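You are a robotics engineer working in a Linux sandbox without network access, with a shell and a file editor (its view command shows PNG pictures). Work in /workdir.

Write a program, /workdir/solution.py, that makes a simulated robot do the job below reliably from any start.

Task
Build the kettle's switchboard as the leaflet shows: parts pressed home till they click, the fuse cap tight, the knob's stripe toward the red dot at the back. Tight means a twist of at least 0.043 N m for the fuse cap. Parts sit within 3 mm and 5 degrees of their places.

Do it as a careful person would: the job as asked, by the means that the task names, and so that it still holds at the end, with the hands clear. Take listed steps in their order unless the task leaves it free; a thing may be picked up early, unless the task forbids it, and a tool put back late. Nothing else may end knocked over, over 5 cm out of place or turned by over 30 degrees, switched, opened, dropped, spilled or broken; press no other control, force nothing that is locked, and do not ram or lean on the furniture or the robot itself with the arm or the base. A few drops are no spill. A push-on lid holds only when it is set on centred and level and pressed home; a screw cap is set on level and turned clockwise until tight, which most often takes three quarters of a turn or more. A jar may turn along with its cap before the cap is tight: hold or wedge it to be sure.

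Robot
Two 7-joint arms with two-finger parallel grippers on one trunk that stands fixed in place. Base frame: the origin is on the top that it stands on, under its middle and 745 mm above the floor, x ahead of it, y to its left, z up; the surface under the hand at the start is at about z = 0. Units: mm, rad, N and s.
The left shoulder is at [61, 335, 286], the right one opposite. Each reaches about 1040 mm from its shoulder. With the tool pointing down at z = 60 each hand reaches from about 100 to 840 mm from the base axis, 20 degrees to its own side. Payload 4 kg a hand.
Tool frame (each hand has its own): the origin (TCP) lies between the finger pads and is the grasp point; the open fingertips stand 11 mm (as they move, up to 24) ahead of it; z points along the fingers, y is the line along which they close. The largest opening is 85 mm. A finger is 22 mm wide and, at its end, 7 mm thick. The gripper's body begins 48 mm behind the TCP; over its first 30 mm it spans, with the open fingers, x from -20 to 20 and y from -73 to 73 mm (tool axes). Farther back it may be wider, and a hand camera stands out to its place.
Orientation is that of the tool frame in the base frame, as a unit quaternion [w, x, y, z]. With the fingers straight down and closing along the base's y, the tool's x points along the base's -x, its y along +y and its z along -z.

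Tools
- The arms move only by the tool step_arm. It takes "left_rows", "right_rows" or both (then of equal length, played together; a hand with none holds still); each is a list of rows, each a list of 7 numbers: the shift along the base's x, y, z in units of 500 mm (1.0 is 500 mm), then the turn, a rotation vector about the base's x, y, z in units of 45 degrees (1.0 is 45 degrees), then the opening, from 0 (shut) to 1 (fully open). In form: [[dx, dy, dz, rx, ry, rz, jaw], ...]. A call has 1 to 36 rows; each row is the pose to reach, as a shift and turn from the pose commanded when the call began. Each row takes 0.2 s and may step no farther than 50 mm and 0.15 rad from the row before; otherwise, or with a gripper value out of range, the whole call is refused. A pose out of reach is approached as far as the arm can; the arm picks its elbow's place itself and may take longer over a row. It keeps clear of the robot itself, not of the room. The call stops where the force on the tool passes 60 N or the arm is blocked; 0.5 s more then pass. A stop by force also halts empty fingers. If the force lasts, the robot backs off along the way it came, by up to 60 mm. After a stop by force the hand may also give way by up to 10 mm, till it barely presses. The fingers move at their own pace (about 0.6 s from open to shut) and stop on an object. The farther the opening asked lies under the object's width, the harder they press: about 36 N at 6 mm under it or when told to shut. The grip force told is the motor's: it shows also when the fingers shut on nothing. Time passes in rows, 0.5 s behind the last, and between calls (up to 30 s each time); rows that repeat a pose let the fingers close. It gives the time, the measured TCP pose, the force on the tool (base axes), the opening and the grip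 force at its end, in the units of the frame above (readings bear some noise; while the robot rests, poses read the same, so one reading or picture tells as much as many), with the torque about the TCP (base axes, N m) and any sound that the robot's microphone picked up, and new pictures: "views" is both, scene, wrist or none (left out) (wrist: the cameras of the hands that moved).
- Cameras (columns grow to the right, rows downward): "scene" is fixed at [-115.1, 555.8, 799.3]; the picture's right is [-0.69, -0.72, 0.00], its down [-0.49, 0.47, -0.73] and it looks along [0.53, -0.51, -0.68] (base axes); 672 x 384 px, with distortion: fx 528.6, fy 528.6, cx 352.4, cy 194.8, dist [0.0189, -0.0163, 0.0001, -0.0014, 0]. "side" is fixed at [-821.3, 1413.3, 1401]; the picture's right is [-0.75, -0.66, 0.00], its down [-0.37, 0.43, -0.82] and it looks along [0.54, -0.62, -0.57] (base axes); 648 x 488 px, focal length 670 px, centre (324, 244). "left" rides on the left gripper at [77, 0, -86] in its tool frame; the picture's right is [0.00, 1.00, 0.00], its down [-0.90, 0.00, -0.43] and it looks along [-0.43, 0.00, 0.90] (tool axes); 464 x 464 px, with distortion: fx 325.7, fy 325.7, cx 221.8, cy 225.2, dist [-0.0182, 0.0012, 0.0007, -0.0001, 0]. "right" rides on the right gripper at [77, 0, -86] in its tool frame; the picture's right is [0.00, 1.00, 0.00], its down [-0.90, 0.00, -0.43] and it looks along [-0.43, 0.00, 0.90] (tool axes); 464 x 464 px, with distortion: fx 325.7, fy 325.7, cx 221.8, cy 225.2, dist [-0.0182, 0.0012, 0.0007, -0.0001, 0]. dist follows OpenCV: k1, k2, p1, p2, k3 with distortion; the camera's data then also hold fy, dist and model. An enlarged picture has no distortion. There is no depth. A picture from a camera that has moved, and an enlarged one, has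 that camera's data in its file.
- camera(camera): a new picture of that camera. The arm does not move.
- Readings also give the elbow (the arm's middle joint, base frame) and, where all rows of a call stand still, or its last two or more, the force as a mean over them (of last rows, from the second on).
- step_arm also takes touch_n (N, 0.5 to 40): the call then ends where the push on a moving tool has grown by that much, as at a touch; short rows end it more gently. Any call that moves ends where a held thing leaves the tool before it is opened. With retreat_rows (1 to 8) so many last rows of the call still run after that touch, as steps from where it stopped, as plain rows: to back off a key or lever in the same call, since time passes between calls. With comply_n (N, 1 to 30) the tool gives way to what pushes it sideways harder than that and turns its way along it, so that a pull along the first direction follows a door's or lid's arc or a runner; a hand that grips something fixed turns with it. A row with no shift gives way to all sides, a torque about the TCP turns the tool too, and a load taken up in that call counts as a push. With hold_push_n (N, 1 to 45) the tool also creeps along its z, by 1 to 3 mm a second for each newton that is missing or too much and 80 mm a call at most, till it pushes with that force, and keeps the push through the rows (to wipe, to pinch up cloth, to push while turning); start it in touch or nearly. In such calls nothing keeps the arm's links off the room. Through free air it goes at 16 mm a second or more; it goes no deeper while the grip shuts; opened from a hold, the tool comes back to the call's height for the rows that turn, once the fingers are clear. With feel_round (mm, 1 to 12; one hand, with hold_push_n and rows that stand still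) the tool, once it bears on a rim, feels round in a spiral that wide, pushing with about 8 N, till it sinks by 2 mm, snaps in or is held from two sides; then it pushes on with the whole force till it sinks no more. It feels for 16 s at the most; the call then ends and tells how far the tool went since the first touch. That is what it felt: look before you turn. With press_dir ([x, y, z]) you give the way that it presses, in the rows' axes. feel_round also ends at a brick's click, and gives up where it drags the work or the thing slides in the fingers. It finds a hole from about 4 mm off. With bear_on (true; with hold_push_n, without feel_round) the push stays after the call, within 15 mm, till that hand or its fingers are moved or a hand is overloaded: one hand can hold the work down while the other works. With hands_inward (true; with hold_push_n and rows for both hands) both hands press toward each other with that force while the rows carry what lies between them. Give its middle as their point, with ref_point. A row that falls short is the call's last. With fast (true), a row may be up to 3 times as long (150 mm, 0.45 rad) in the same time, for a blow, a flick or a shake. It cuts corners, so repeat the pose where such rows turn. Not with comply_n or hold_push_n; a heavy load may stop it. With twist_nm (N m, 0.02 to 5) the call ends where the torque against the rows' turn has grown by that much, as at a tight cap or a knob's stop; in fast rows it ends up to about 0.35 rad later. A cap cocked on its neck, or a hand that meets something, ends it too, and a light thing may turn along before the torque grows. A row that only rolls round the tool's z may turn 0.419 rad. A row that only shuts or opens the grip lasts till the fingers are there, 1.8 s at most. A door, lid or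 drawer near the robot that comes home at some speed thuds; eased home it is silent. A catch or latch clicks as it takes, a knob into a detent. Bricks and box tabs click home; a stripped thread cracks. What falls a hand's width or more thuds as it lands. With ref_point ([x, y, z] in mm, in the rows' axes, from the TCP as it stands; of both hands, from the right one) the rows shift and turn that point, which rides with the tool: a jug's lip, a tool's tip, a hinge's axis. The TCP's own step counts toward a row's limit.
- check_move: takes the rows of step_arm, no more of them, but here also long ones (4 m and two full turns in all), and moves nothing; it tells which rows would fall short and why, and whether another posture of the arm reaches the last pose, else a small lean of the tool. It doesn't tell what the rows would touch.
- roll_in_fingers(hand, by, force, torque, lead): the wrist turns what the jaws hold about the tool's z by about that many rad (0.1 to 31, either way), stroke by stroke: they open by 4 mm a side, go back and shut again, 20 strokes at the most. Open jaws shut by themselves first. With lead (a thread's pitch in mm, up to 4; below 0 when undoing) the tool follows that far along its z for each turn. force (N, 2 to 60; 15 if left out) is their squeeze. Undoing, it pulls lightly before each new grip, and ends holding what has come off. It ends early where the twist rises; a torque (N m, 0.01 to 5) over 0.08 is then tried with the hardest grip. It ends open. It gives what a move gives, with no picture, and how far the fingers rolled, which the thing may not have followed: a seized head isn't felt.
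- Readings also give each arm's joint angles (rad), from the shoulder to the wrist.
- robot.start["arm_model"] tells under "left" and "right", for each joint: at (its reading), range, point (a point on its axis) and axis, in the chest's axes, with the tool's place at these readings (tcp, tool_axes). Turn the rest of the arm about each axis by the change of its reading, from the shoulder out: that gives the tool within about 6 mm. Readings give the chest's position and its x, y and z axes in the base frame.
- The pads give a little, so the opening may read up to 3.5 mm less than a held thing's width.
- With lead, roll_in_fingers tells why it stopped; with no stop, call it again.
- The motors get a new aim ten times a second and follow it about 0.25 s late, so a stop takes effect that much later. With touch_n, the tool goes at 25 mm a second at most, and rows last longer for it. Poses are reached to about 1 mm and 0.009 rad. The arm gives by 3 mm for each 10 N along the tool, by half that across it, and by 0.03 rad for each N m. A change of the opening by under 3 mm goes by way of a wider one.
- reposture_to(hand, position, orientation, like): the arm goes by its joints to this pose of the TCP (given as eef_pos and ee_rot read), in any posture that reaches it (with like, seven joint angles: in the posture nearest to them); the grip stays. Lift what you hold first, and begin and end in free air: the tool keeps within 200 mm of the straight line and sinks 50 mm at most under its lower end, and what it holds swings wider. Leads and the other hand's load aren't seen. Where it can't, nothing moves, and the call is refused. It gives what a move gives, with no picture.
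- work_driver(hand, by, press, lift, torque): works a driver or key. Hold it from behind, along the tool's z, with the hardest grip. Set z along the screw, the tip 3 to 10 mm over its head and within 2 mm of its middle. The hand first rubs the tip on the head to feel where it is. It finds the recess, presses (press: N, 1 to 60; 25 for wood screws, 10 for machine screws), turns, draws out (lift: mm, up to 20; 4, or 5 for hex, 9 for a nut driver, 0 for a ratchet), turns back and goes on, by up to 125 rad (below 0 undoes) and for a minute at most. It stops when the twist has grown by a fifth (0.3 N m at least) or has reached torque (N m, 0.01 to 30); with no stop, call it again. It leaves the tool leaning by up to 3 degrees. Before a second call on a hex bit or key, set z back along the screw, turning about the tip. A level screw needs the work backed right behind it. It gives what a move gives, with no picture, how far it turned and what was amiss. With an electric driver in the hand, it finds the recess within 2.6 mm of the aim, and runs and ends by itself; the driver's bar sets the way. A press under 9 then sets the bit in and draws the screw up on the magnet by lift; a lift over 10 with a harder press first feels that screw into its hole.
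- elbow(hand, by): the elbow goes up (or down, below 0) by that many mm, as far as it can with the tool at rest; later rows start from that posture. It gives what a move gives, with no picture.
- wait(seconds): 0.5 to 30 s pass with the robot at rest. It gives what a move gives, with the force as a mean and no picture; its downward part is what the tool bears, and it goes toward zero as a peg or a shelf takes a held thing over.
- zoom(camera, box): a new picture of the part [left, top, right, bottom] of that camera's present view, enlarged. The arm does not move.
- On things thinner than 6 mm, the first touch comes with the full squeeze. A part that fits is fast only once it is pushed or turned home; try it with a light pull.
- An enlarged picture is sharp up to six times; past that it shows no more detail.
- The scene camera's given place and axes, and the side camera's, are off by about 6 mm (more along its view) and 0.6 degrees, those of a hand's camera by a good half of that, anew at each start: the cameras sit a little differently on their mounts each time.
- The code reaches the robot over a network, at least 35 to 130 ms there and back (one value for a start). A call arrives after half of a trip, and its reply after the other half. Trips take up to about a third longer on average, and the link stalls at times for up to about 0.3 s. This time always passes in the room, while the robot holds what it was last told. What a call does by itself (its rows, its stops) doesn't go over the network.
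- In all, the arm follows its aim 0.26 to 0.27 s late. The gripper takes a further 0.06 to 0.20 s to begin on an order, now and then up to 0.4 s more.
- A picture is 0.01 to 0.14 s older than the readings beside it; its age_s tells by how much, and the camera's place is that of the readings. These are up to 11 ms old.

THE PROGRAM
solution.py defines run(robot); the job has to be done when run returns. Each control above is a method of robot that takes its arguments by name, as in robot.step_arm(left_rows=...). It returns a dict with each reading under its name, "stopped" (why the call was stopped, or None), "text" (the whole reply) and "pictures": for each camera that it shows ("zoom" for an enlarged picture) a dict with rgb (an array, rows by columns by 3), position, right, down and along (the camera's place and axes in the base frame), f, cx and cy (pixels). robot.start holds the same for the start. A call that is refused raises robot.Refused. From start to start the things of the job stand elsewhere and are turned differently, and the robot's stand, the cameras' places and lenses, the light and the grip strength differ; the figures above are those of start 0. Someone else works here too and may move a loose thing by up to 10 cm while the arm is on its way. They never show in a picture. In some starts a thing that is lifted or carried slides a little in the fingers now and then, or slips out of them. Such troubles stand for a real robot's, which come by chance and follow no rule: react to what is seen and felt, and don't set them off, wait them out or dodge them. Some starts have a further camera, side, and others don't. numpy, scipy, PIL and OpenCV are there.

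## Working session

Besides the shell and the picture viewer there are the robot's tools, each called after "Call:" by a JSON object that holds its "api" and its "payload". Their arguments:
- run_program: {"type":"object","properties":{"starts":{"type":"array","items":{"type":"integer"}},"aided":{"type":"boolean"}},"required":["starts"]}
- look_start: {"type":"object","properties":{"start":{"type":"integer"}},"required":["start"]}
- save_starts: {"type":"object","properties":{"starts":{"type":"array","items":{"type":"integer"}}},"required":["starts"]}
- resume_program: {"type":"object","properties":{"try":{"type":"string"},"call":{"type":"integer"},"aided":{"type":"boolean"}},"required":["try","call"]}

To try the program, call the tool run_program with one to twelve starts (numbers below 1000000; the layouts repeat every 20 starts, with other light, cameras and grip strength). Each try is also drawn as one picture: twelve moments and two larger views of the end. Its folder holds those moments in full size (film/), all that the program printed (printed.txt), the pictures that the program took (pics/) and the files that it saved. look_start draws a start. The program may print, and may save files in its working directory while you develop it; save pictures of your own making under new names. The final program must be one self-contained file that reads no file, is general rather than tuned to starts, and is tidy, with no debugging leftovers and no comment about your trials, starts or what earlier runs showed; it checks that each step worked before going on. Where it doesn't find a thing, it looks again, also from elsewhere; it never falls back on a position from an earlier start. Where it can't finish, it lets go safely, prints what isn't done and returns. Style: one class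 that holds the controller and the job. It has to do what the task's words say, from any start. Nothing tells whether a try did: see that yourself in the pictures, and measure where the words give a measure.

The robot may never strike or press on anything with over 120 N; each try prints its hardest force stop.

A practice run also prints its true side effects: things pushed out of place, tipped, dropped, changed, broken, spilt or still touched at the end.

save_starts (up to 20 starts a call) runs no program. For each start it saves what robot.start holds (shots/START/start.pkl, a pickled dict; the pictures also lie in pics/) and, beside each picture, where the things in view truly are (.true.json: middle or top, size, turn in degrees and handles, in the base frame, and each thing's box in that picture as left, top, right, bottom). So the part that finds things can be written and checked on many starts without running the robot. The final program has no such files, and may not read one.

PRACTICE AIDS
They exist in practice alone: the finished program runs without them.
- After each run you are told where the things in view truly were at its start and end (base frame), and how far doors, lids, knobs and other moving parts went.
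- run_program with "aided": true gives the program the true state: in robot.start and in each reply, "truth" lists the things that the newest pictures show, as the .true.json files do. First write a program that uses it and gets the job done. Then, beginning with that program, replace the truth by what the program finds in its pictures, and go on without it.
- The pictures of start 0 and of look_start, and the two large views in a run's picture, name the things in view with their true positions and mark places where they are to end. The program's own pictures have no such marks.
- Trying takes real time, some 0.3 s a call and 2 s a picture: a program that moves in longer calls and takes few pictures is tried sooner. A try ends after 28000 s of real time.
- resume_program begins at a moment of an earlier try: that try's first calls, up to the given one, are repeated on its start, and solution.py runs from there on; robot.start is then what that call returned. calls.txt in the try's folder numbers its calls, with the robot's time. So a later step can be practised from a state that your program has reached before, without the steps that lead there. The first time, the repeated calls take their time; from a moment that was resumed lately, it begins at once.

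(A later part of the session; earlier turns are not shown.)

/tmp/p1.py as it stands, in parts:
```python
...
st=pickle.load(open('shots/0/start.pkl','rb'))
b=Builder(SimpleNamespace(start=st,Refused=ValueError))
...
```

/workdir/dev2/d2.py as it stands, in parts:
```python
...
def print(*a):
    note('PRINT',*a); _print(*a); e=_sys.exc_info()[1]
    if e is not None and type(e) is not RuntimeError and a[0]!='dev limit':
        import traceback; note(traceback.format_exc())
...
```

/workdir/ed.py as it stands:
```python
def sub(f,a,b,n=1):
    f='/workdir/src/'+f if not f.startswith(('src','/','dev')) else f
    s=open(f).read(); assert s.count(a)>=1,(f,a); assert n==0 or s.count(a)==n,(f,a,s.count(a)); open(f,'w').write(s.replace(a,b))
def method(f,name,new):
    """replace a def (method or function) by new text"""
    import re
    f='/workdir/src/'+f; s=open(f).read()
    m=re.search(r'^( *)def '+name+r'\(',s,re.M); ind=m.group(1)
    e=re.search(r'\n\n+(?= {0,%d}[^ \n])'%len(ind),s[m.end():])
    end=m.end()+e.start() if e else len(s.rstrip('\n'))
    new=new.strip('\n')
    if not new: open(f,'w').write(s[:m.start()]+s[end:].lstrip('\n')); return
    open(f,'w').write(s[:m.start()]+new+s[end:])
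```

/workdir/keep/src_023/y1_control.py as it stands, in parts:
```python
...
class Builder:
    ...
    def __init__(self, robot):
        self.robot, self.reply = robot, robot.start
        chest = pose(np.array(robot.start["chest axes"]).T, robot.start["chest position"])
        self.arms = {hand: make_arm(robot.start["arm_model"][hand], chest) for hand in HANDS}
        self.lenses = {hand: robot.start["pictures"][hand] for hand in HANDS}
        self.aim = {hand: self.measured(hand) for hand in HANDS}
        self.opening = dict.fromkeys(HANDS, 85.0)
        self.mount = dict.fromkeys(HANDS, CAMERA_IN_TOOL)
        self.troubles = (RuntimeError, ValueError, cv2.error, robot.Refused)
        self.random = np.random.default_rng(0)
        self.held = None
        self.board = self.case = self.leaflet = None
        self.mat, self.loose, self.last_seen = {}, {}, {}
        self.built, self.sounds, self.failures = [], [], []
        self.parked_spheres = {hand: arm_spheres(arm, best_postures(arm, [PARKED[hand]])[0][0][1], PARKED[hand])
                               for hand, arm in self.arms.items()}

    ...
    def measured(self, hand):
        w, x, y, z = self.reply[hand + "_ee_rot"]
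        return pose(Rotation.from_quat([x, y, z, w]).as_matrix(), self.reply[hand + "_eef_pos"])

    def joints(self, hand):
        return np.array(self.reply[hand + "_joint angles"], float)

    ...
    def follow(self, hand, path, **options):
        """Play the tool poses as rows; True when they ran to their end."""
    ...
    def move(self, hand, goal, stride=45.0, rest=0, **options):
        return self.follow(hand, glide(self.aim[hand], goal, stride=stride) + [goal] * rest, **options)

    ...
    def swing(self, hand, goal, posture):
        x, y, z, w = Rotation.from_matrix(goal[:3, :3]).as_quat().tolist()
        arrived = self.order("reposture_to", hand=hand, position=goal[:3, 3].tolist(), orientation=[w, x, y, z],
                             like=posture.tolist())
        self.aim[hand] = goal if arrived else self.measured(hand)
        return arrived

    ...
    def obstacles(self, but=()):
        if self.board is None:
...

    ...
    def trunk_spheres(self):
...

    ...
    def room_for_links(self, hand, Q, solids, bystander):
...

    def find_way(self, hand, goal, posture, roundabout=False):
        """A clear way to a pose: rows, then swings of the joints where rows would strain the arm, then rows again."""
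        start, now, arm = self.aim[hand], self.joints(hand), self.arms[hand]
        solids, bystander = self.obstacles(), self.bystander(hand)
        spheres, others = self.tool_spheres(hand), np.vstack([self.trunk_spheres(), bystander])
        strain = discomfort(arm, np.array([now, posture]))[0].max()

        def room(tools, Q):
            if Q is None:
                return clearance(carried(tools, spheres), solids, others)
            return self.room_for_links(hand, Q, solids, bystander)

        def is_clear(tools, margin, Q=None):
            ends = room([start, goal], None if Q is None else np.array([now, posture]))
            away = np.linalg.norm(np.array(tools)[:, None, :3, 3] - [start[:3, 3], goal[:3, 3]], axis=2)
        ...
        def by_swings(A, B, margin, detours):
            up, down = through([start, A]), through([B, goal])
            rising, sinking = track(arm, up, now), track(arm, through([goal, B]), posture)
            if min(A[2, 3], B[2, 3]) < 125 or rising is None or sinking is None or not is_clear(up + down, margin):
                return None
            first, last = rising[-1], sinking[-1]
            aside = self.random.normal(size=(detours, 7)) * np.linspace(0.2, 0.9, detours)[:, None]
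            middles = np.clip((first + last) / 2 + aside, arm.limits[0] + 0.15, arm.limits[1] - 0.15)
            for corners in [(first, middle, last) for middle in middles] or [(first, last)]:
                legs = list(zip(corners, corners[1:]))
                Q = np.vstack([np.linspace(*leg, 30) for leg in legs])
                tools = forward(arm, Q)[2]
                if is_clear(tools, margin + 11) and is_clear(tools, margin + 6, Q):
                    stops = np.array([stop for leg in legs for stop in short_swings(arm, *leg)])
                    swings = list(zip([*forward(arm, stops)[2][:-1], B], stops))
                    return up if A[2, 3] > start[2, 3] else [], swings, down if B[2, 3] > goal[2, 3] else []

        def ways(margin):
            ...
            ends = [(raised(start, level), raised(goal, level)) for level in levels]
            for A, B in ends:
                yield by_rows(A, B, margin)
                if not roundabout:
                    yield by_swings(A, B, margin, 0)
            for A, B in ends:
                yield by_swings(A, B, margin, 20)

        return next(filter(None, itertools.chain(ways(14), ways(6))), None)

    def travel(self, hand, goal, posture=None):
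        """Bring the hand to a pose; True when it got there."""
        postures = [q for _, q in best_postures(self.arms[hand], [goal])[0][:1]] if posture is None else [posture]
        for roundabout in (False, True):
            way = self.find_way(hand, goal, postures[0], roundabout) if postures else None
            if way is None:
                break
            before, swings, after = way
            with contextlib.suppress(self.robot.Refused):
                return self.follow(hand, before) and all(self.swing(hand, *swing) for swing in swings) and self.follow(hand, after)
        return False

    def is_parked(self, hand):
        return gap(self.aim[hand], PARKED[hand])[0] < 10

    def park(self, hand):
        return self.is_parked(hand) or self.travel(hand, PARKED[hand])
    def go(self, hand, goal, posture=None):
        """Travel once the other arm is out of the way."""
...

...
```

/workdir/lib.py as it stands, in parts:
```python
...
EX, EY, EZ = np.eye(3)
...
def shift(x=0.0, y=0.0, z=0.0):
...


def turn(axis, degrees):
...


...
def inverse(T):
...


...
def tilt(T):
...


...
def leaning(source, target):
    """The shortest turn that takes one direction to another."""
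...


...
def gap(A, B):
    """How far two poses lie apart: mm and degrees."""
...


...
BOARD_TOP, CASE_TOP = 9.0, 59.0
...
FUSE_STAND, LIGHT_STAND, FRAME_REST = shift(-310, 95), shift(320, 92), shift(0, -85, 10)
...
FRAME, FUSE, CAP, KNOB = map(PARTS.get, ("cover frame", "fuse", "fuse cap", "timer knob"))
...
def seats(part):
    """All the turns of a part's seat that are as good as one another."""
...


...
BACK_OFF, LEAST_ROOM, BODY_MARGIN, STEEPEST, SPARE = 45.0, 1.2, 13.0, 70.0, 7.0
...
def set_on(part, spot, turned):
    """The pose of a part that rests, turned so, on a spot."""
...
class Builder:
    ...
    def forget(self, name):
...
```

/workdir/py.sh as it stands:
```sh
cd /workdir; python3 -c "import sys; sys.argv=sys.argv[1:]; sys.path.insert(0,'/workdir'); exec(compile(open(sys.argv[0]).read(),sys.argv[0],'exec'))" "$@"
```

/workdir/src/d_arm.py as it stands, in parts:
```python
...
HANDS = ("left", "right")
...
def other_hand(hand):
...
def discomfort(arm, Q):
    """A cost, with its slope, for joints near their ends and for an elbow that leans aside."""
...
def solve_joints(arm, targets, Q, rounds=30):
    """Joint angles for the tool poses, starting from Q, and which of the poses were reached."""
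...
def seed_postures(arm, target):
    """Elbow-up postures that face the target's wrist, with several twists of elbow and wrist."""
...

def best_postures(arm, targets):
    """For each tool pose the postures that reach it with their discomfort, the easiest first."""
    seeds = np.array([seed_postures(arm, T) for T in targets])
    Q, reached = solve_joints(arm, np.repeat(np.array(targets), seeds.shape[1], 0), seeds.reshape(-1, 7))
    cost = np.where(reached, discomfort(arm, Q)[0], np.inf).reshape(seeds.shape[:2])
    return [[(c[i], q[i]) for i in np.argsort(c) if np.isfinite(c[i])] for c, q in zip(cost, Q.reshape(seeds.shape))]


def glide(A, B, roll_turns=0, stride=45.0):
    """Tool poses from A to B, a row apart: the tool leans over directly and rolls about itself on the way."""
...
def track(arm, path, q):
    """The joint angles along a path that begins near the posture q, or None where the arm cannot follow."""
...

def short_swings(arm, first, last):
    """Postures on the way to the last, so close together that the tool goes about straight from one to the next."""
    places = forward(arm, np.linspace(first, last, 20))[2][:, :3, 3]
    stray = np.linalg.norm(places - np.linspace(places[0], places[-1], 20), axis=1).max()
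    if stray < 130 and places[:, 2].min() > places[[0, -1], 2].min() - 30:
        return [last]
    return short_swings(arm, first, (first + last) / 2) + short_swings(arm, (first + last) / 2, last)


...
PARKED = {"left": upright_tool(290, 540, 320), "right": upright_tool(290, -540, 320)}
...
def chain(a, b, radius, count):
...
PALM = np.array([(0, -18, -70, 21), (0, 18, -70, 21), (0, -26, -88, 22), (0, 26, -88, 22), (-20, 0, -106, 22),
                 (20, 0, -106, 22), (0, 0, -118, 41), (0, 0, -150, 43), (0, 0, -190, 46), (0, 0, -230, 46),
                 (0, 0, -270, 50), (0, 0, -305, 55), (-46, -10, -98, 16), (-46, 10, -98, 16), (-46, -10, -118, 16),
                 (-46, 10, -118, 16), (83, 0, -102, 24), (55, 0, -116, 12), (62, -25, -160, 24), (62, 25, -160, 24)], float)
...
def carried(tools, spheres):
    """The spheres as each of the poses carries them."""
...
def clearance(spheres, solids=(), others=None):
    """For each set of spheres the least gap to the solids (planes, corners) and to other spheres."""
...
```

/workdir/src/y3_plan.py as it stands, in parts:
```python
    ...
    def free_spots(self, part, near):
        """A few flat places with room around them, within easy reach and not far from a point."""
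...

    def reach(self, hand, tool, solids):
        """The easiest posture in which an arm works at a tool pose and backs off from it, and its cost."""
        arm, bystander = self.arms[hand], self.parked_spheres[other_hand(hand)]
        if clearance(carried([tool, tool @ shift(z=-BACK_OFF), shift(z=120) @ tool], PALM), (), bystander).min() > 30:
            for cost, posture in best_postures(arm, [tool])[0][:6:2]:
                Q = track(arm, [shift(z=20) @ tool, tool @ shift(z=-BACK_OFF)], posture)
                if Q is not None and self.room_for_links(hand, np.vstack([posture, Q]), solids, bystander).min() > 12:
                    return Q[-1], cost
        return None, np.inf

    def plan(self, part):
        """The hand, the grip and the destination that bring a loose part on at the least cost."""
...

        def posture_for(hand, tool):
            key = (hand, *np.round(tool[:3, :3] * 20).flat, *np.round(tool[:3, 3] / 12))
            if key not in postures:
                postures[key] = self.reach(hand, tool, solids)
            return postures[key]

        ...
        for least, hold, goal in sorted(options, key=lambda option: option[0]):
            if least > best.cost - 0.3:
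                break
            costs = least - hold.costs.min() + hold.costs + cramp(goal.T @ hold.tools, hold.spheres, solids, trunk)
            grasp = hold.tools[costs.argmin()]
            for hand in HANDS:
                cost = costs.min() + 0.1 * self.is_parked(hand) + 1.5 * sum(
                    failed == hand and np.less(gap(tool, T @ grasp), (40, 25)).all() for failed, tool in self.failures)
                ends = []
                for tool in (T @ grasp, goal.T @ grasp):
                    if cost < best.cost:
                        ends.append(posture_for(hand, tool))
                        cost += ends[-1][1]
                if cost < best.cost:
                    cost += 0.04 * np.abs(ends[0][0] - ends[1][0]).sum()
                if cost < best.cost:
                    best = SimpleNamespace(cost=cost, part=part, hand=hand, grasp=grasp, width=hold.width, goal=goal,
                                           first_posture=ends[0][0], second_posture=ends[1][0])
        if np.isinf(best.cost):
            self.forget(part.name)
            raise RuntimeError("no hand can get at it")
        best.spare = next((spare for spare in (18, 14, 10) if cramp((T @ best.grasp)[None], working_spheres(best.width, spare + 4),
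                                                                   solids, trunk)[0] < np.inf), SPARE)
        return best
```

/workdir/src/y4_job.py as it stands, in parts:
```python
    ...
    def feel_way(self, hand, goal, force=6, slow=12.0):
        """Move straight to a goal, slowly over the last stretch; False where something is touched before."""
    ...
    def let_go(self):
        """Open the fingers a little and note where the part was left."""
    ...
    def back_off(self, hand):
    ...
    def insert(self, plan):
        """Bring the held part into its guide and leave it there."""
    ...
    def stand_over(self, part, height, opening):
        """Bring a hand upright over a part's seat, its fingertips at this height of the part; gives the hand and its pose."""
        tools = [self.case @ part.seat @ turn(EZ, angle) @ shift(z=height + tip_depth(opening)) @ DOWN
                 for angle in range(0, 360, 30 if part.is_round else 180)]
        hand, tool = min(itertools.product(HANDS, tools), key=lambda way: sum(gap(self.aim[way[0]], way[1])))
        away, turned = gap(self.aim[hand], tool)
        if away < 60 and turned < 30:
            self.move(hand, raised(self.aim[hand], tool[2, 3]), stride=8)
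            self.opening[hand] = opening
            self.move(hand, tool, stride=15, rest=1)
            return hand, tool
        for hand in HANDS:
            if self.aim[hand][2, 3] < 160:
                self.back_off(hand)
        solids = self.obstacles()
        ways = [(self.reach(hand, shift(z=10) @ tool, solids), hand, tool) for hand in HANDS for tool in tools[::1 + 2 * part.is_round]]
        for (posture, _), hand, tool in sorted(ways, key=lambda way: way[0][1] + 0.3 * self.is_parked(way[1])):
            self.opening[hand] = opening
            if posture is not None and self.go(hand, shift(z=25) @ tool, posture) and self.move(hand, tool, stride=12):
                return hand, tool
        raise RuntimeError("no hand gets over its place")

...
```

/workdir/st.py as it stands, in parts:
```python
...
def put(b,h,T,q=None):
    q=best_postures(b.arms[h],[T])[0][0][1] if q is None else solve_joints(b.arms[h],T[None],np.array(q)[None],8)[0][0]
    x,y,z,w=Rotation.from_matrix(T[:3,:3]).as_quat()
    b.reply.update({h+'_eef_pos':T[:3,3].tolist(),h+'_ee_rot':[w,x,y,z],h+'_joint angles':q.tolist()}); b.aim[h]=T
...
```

```bash
cd /workdir; cat > /tmp/w4.py <<'EOF'
from st import *
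o=pickle.load(open('runs/026_start3/sw.pkl','rb'))
from collections import Counter
print(Counter((ok,bool(a[5]*q[5]<0)) for a,q,g,ok,t in o))
for a,q,g,ok,t in o:
    if ok==(a[5]*q[5]<0): print(ok,a.round(2),q.round(2),g.round(2)[5])
EOF
sh py.sh /tmp/w4.py | head -30
```

```text
Counter({(True, False): 64, (False, True): 61, (False, False): 8, (True, True): 1})
False [ 1.18  0.64 -0.46  1.76 -2.29 -0.58 -0.2 ] [ 1.11  0.67 -0.22  1.61 -1.51 -0.   -1.03] -0.58
False [ 0.74  0.64  0.4   1.32  2.65 -1.7   1.1 ] [ 0.52  0.51 -0.84  1.37 -2.74 -1.42  0.16] -1.7
False [ 1.1   0.23  0.34  2.16  2.68 -0.81  1.86] [ 1.01  0.27 -0.05  2.    1.44 -0.11  0.1 ] -0.81
False [-0.58 -0.2   0.04  2.34  2.51 -1.04  0.25] [ 0.23  0.14 -0.24  2.01 -2.92 -1.45  0.32] -1.04
False [ 1.09  0.38  0.13  1.72  1.56 -0.5  -0.52] [ 0.54 -0.03  0.04  1.95 -2.71 -1.25  1.43] -0.5
False [ 1.12  0.49 -0.56  1.26 -2.61 -1.49 -0.12] [ 0.65  0.46 -0.43  1.51 -1.44 -0.03  0.4 ] -1.49
False [ 0.88  0.4  -0.5   1.51 -1.84 -0.78  0.42] [ 0.66  0.3  -0.44  1.76 -1.07 -0.06  0.96] -0.78
False [ 1.25  0.5   0.04  2.22  0.28 -0.59 -1.73] [-1.29 -0.71 -1.01  2.32  2.58 -1.24 -2.21] -0.59
True [ 1.66 -0.17  0.3   2.41 -1.13 -0.15 -0.92] [ 1.19  0.73 -0.15  1.62  0.75  1.57 -1.03] 1.56
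```

```bash
cd /workdir; cat > /tmp/e10.py <<'EOF'
import sys; sys.path.insert(0,'/workdir')
from ed import *
sub('d_arm.py','''    """For each tool pose the postures that reach it with their discomfort, the easiest first."""
    seeds = np.array([seed_postures(arm, T) for T in targets])
    Q, reached = solve_joints(arm, np.repeat(np.array(targets), seeds.shape[1], 0), seeds.reshape(-1, 7))
    cost = np.where(reached, discomfort(arm, Q)[0], np.inf).reshape(seeds.shape[:2])
    return [[(c[i], q[i]) for i in np.argsort(c) if np.isfinite(c[i])] for c, q in zip(cost, Q.reshape(seeds.shape))]
''','''    """The different postures that reach a tool pose, the easiest first, each with its cost; a straight wrist costs more."""
    seeds = seed_postures(arm, target)
    Q, reached = solve_joints(arm, np.tile(target, (len(seeds), 1, 1)), seeds)
    costs, found = discomfort(arm, Q)[0] + np.maximum(0, 0.35 - np.abs(Q[:, 5])), []
    for i in np.argsort(costs):
        if reached[i] and all(np.abs(Q[i] - posture).max() > 0.3 for posture, _ in found):
            found.append((Q[i], costs[i]))
    return found
''')
sub('d_arm.py','def best_postures(arm, targets):','def best_postures(arm, target):')
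sub('d_arm.py','''def short_swings(''','''def bend(posture):
    """To which side the wrist is bent. A swing of the joints with a thing in the hand has to keep to one side."""
    return posture[..., 5] > 0


def short_swings(''')
sub('d_arm.py','''    if stray < 130 and places[:, 2].min() > places[[0, -1], 2].min() - 30:''','''    if stray < 130 and places[:, 2].min() > places[[0, -1], 2].min() - 30 and abs(first - last)[4] < 2:''')
sub('y1_control.py','best_postures(arm, [PARKED[hand]])[0][0][1]','best_postures(arm, PARKED[hand])[0][0]')
sub('y1_control.py','''        strain = discomfort(arm, np.array([now, posture]))[0].max()
''','''        strain, laden = discomfort(arm, np.array([now, posture]))[0].max(), self.held and self.held.hand == hand
''')
sub('y1_control.py','''                Q = np.vstack([np.linspace(*leg, 30) for leg in legs])
''','''                Q = np.vstack([np.linspace(*leg, 30) for leg in legs])
                if laden and (bend(Q) != bend(first)).any():
                    continue
''')
sub('y1_control.py','''        return next(filter(None, itertools.chain(ways(14), ways(6))), None)
''','''        if room([goal], posture[None])[0] < 6:
            return None
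        return next(filter(None, itertools.chain(ways(14), ways(6))), None)
''')
method('y1_control.py','travel','''
    def travel(self, hand, goal, posture=None):
        """Bring the hand to a pose, in the given posture or else in another; True when it got there."""
        postures = [q for q, _ in best_postures(self.arms[hand], goal)]
        if self.held and self.held.hand == hand:
            postures.sort(key=lambda q: bend(q) != bend(self.joints(hand)))
        for posture in ([] if posture is None else [posture]) + postures[:3]:
            for roundabout in (False, True):
                way = self.find_way(hand, goal, posture, roundabout)
                if way is None:
                    break
                before, swings, after = way
                with contextlib.suppress(self.robot.Refused):
                    return self.follow(hand, before) and all(self.swing(hand, *to) for to in swings) and self.follow(hand, after)
        return False
''')
method('y3_plan.py','reach','''
    def reach(self, hand, tool, solids):
        """For either bend of the wrist the easiest posture in which an arm backs off from work at a tool pose, and its cost."""
        arm, bystander, found = self.arms[hand], self.parked_spheres[other_hand(hand)], {}
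        if clearance(carried([tool, tool @ shift(z=-BACK_OFF), shift(z=120) @ tool], PALM), (), bystander).min() > 30:
            for posture, cost in best_postures(arm, tool)[:5]:
                Q = None if bend(posture) in found else track(arm, [shift(z=20) @ tool, tool @ shift(z=-BACK_OFF)], posture)
                if Q is not None and self.room_for_links(hand, np.vstack([posture, Q]), solids, bystander).min() > 12:
                    found[bend(posture)] = Q[-1], cost
        return found
''')
sub('y3_plan.py','''                ends = []
                for tool in (T @ grasp, goal.T @ grasp):
                    if cost < best.cost:
                        ends.append(posture_for(hand, tool))
                        cost += ends[-1][1]
                if cost < best.cost:
                    cost += 0.04 * np.abs(ends[0][0] - ends[1][0]).sum()
                if cost < best.cost:
                    best = SimpleNamespace(cost=cost, part=part, hand=hand, grasp=grasp, width=hold.width, goal=goal,
                                           first_posture=ends[0][0], second_posture=ends[1][0])
''','''                for side, (first, strain) in postures_for(hand, T @ grasp).items() if cost < best.cost else ():
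                    if cost + strain < best.cost and side in postures_for(hand, goal.T @ grasp):
                        second, further = postures_for(hand, goal.T @ grasp)[side]
                        total = cost + strain + further + 0.04 * np.abs(first - second).sum()
                        if total < best.cost:
                            best = SimpleNamespace(cost=total, part=part, hand=hand, grasp=grasp, width=hold.width, goal=goal,
                                                   first_posture=first, second_posture=second)
''')
sub('y3_plan.py','def posture_for(','def postures_for(')
sub('y4_job.py','''        ways = [(self.reach(hand, shift(z=10) @ tool, solids), hand, tool) for hand in HANDS for tool in tools[::1 + 2 * part.is_round]]
        for (posture, _), hand, tool in sorted(ways, key=lambda way: way[0][1] + 0.3 * self.is_parked(way[1])):
            self.opening[hand] = opening
            if posture is not None and self.go(''','''        ways = [(cost + 0.3 * self.is_parked(hand), hand, tool, posture) for hand in HANDS for tool in tools[::1 + 2 * part.is_round]
                for posture, cost in self.reach(hand, shift(z=10) @ tool, solids).values()]
        for _, hand, tool, posture in sorted(ways, key=lambda way: way[0]):
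            self.opening[hand] = opening
            if self.go(''')
method('y4_job.py','recover','''
    def lay_aside(self):
        """Set the held part down on a free spot, turned as it is; failing that, lower it as far as there is room."""
        held, hand, part = self.held, self.held.hand, self.held.part
        T = self.measured(hand) @ held.T
        self.move(hand, shift(z=float(np.clip(CASE_TOP + 45 - T[2, 3], 0, 60))) @ self.aim[hand], stride=8)
        turned = T if tilt(T) > 25 else leaning(T[:3, 2], EZ) @ T
        if part is FRAME:
            places = sorted((self.board @ FRAME_REST @ seat for seat in seats(FRAME)), key=lambda place: gap(place, T)[1])
        else:
            spots, solids = self.free_spots(part, T[:3, 3]), self.obstacles()
            places = [set_on(part, spot, turn(EZ, yaw) @ turned) for yaw in (0, 45, -45, 90, -90) for spot in spots]
            places.sort(key=lambda place: clearance(carried(place @ inverse(held.T), PALM), solids, self.trunk_spheres()) < 15)
        for place in places[:8]:
            if self.travel(hand, shift(z=30) @ place @ inverse(held.T)):
                self.feel_way(hand, shift(z=-6) @ place @ inverse(held.T), force=4, slow=24)
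                break
        else:
            path = glide(self.aim[hand], shift(z=-self.aim[hand][2, 3]) @ self.aim[hand], stride=4)
            room = clearance(carried(path, PALM), self.obstacles(), self.trunk_spheres())
            self.follow(hand, path[:np.argmax(np.r_[room, 0] < 10)], touch_n=4)
        self.let_go()
        self.forget(part.name)

    def recover(self):
        """After a mishap: set down what is held and lift the hands clear."""
        if self.held:
            self.lay_aside()
        for hand in HANDS:
            if self.aim[hand][2, 3] < 125:
                self.back_off(hand)
''')
sub('/workdir/st.py','best_postures(b.arms[h],[T])[0][0][1]','best_postures(b.arms[h],T)[0][0]')
EOF
python3 /tmp/e10.py; grep -n "best_postures" src/*; cat /tmp/p1.py | head -40
```

```text
src/d_arm.py:70:def best_postures(arm, target):
src/y1_control.py:20:        self.parked_spheres = {hand: arm_spheres(arm, best_postures(arm, PARKED[hand])[0][0], PARKED[hand])
src/y1_control.py:177:        postures = [q for q, _ in best_postures(self.arms[hand], goal)]
src/y3_plan.py:37:            for posture, cost in best_postures(arm, tool)[:5]:
from dbg import *
import lib
st=pickle.load(open('shots/0/start.pkl','rb'))
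b=Builder(SimpleNamespace(start=st,Refused=ValueError))
b.board=shift(340,-10,9)@turn(EZ,-90); b.case=shift(380,-10,59)@turn(EZ,-90); b.leaflet=shift(515,-110,0)@turn(EZ,-90)
names=list(PARTS)
def _p(T): return f"{np.round(T[:3,3]).tolist()} tilt {tilt(T):.0f}"
for name,R,spot in (('pilot lamp',turn(EY,90),(300,250,9)),('white switch',turn(EZ,70)@turn(EY,90),(200,-250,9)),('fuse holder',turn(EZ,20)@turn(EX,155),(470,200,9)),('fuse cap',turn(EZ,40)@turn(EX,90),(300,250,9)),
   ('fuse cap',turn(EX,180),(300,250,9)),('timer knob',turn(EX,90),(300,250,9)),('night light',turn(EZ,30)@turn(EX,135),(300,-250,9)),('night light',turn(EZ,30)@turn(EX,90),(300,-250,9)),('night light',turn(EZ,30),(300,-250,9)),('fuse',turn(EX,90),(300,-250,9)),('timer unit',turn(EX,180),(300,-250,9)),('timer unit',turn(EX,90),(300,-250,9)),('timer knob',turn(EX,0),(300,-250,9))):
    part=PARTS[name]; b.built=names[:names.index(name)]; b.loose={name:set_on(part,np.array(spot,float),R)}
    print(name,_p(b.loose[name]))
    for k in range(4):
        t=time.time()
        try: p=b.plan(part)
        except RuntimeError as e: print('   ',e); break
        print('   ',p.hand,f"cost {p.cost:.1f} w {p.width:.0f} slant {slant(b.loose[name]@p.grasp):.0f}->{slant(p.goal.T@p.grasp):.0f}",'seat' if p.goal.seat is not None else 'rest',_p(p.goal.T),f"{time.time()-t:.1f}s")
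        if p.goal.seat is not None: break
        b.loose[name]=shift(z=-.6)@p.goal.T
```

```bash
cd /workdir && ls && wc -l src/*.py && cat build2.sh py.sh sm.sh lg.sh && cat /tmp/p1.py /tmp/w2.py /tmp/w3.py
```

```text
build2.sh
build_dev.sh
dbg.py
dev
dev2
ed.py
keep
lg.sh
lib.py
log.txt
meas.py
mock.py
mont.py
pics
plot_layouts.py
py.sh
runs
shots
sm.sh
solution.py
src
st.py
start0
truth.py
   194 src/a_geom.py
   113 src/b_things.py
   190 src/c1_pictures.py
   410 src/c2_find.py
   235 src/d_arm.py
    76 src/e_grasps.py
   222 src/y1_control.py
   180 src/y2_search.py
    82 src/y3_plan.py
   332 src/y4_job.py
  2034 total
cd /workdir; (for f in src/[a-x]*.py; do cat $f; printf '\n\n'; done; cat src/y*.py; cat dev2/log.py; for n in "$@"; do cat dev2/$n.py; done) > solution.py; python3 -c "import ast;ast.parse(open('solution.py').read())"
cd /workdir; python3 -c "import sys; sys.argv=sys.argv[1:]; sys.path.insert(0,'/workdir'); exec(compile(open(sys.argv[0]).read(),sys.argv[0],'exec'))" "$@"
# usage: sm.sh run part-regex : summary lines while fitting matching parts
awk -v pat="$2" 'BEGIN{n=split("fuse holder,pilot lamp,red switch,three-pin socket,white switch,two-pin socket,timer unit,cover frame,fuse,fuse cap,timer knob,night light,end",P,",");k=1} /^#/{c=$1} {if (P[k] ~ pat && /^>>|PRINT|REFUSED|Error|File/) print c,$0} /fit ====/{k++}' runs/$1/log.txt | grep -v "sight_case True" | sed -e 's/, /,/g' -e 's/>> //' | cut -c1-${3:-170}
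# usage: lg.sh run from to
sed -e 's/ q=\[[^]]*\]//' -e 's/ M=\[[^]]*\]//' -e 's/cpu=0\.[0-9] //' -e "s/{'touch_n': \([0-9.]*\)}/T\1/" -e 's/move_exactly/mx/' -e 's/step //' -e 's/, /,/g' runs/$1/log.txt | grep -v 'zoom' | awk -v a=$2 -v b=$3 '/^#/{n=substr($1,2)+0} n>=a&&n<=b' | cut -c1-${4:-220}
from dbg import *
import lib
st=pickle.load(open('shots/0/start.pkl','rb'))
b=Builder(SimpleNamespace(start=st,Refused=ValueError))
b.board=shift(340,-10,9)@turn(EZ,-90); b.case=shift(380,-10,59)@turn(EZ,-90); b.leaflet=shift(515,-110,0)@turn(EZ,-90)
names=list(PARTS)
def _p(T): return f"{np.round(T[:3,3]).tolist()} tilt {tilt(T):.0f}"
for name,R,spot in (('pilot lamp',turn(EY,90),(300,250,9)),('white switch',turn(EZ,70)@turn(EY,90),(200,-250,9)),('fuse holder',turn(EZ,20)@turn(EX,155),(470,200,9)),('fuse cap',turn(EZ,40)@turn(EX,90),(300,250,9)),
   ('fuse cap',turn(EX,180),(300,250,9)),('timer knob',turn(EX,90),(300,250,9)),('night light',turn(EZ,30)@turn(EX,135),(300,-250,9)),('night light',turn(EZ,30)@turn(EX,90),(300,-250,9)),('night light',turn(EZ,30),(300,-250,9)),('fuse',turn(EX,90),(300,-250,9)),('timer unit',turn(EX,180),(300,-250,9)),('timer unit',turn(EX,90),(300,-250,9)),('timer knob',turn(EX,0),(300,-250,9))):
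    part=PARTS[name]; b.built=names[:names.index(name)]; b.loose={name:set_on(part,np.array(spot,float),R)}
    print(name,_p(b.loose[name]))
    for k in range(4):
        t=time.time()
        try: p=b.plan(part)
        except RuntimeError as e: print('   ',e); break
        print('   ',p.hand,f"cost {p.cost:.1f} w {p.width:.0f} slant {slant(b.loose[name]@p.grasp):.0f}->{slant(p.goal.T@p.grasp):.0f}",'seat' if p.goal.seat is not None else 'rest',_p(p.goal.T),f"{time.time()-t:.1f}s")
        if p.goal.seat is not None: break
        b.loose[name]=shift(z=-.6)@p.goal.T
from st import *
from st import _p
import time
for s in range(20):
    st=pickle.load(open(f'/workdir/shots/{s}/start.pkl','rb'))
    b=Builder(SimpleNamespace(start=st,Refused=ValueError)); b.reply=dict(st); t=time.time(); out=[]
    for h in HANDS: put(b,h,raised(b.aim[h],330),b.joints(h))
    for h in HANDS*2:
        if b.is_parked(h): continue
        q=best_postures(b.arms[h],[PARKED[h]])[0][0][1]
        w=b.find_way(h,PARKED[h],q); out.append((h,w and len(w[1])))
        if w: put(b,h,PARKED[h],q)
    for i in (1,5,2,6,0,4,3,7):
        h,T=STATIONS[i]; o=other_hand(h)
        for hh,TT in ((o,PARKED[o]),(h,T)):
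            if s>1 or gap(b.aim[hh],TT)[0]<10: continue
            q=best_postures(b.arms[hh],[TT])[0][0][1]; w=b.find_way(hh,TT,q); out.append((i,hh[0],w and len(w[1])))
            if w: put(b,hh,TT,q)
    print(s,out,round(time.time()-t,1))
for run,name in (('022_start5','red switch'),('022_start7','pilot lamp'),('022_start10','fuse holder')):
    R=records(run)
    v=[i for i,e in enumerate(R) if e['who']=='look_at_part' and len(e['built'])==list(PARTS).index(name)][0]
    b=state(run,R,v); part=PARTS[name]; del R; t=time.time()
    p=b.plan(part); h=p.hand; t1=time.time()
    tool=b.loose[name]@p.grasp
    put(b,h,shift(z=30)@tool,p.first_posture); b.opening[h]=0; b.reply[h+'_width']=p.width
    b.held=SimpleNamespace(hand=h,part=part,T=inverse(p.grasp)); b.forget(name)
    goal=(shift(z=42-part.seat[2,3])@b.case@p.goal.seat if p.goal.seat is not None else shift(z=35)@p.goal.T)@p.grasp
    print(run,h,_p(b.aim[h]),'->',_p(goal),b.joints(h).round(1),p.second_posture.round(1))
    w=b.find_way(h,goal,p.second_posture); print(w and [len(x) for x in w],t1-t,time.time()-t1)
from st import *
from st import _p
run='024_start3'; R=records(run); idx={e['n']:i for i,e in enumerate(R)}
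b=state(run,R,idx[222]); part=PARTS['timer unit']; e=R[idx[222]]; h='left'
put(b,h,view_of(e).tool,e['joints'])
p=b.plan(part); print(p.hand,p.first_posture.round(2),p.second_posture.round(2),p.cost); arm=b.arms[h]; print(arm.limits)
tool=b.loose[part.name]@p.grasp
put(b,h,shift(z=30)@tool,[1.3,0.7,-0.3,1.8,-2.2,-0.4,-0.3]); b.opening[h]=0; b.reply[h+'_width']=p.width
b.held=SimpleNamespace(hand=h,part=part,T=inverse(p.grasp)); b.forget(part.name)
goal=shift(z=62)@b.case@p.goal.seat@p.grasp
w=b.find_way(h,goal,p.second_posture); now=track(arm,w[0],b.joints(h))[-1]
others=np.vstack([b.trunk_spheres(),b.bystander(h)])
for T,q in w[1]:
    Q=np.linspace(now,q,20); tools=forward(arm,Q)[2]; P=tools[:,:3,3]
    print(now.round(2),q.round(2),_p(T),np.linalg.norm(P-np.linspace(P[0],P[-1],20),axis=1).max(),P[[0,-1],2].min()-P[:,2].min(),clearance(carried(tools,hand_spheres(40)),(),others).round(),b.room_for_links(h,Q,[],b.bystander(h)).min()); now=q
for T in (tool,goal): print([(round(c,2),q.round(1).tolist()) for c,q in best_postures(arm,[T])[0]])
```

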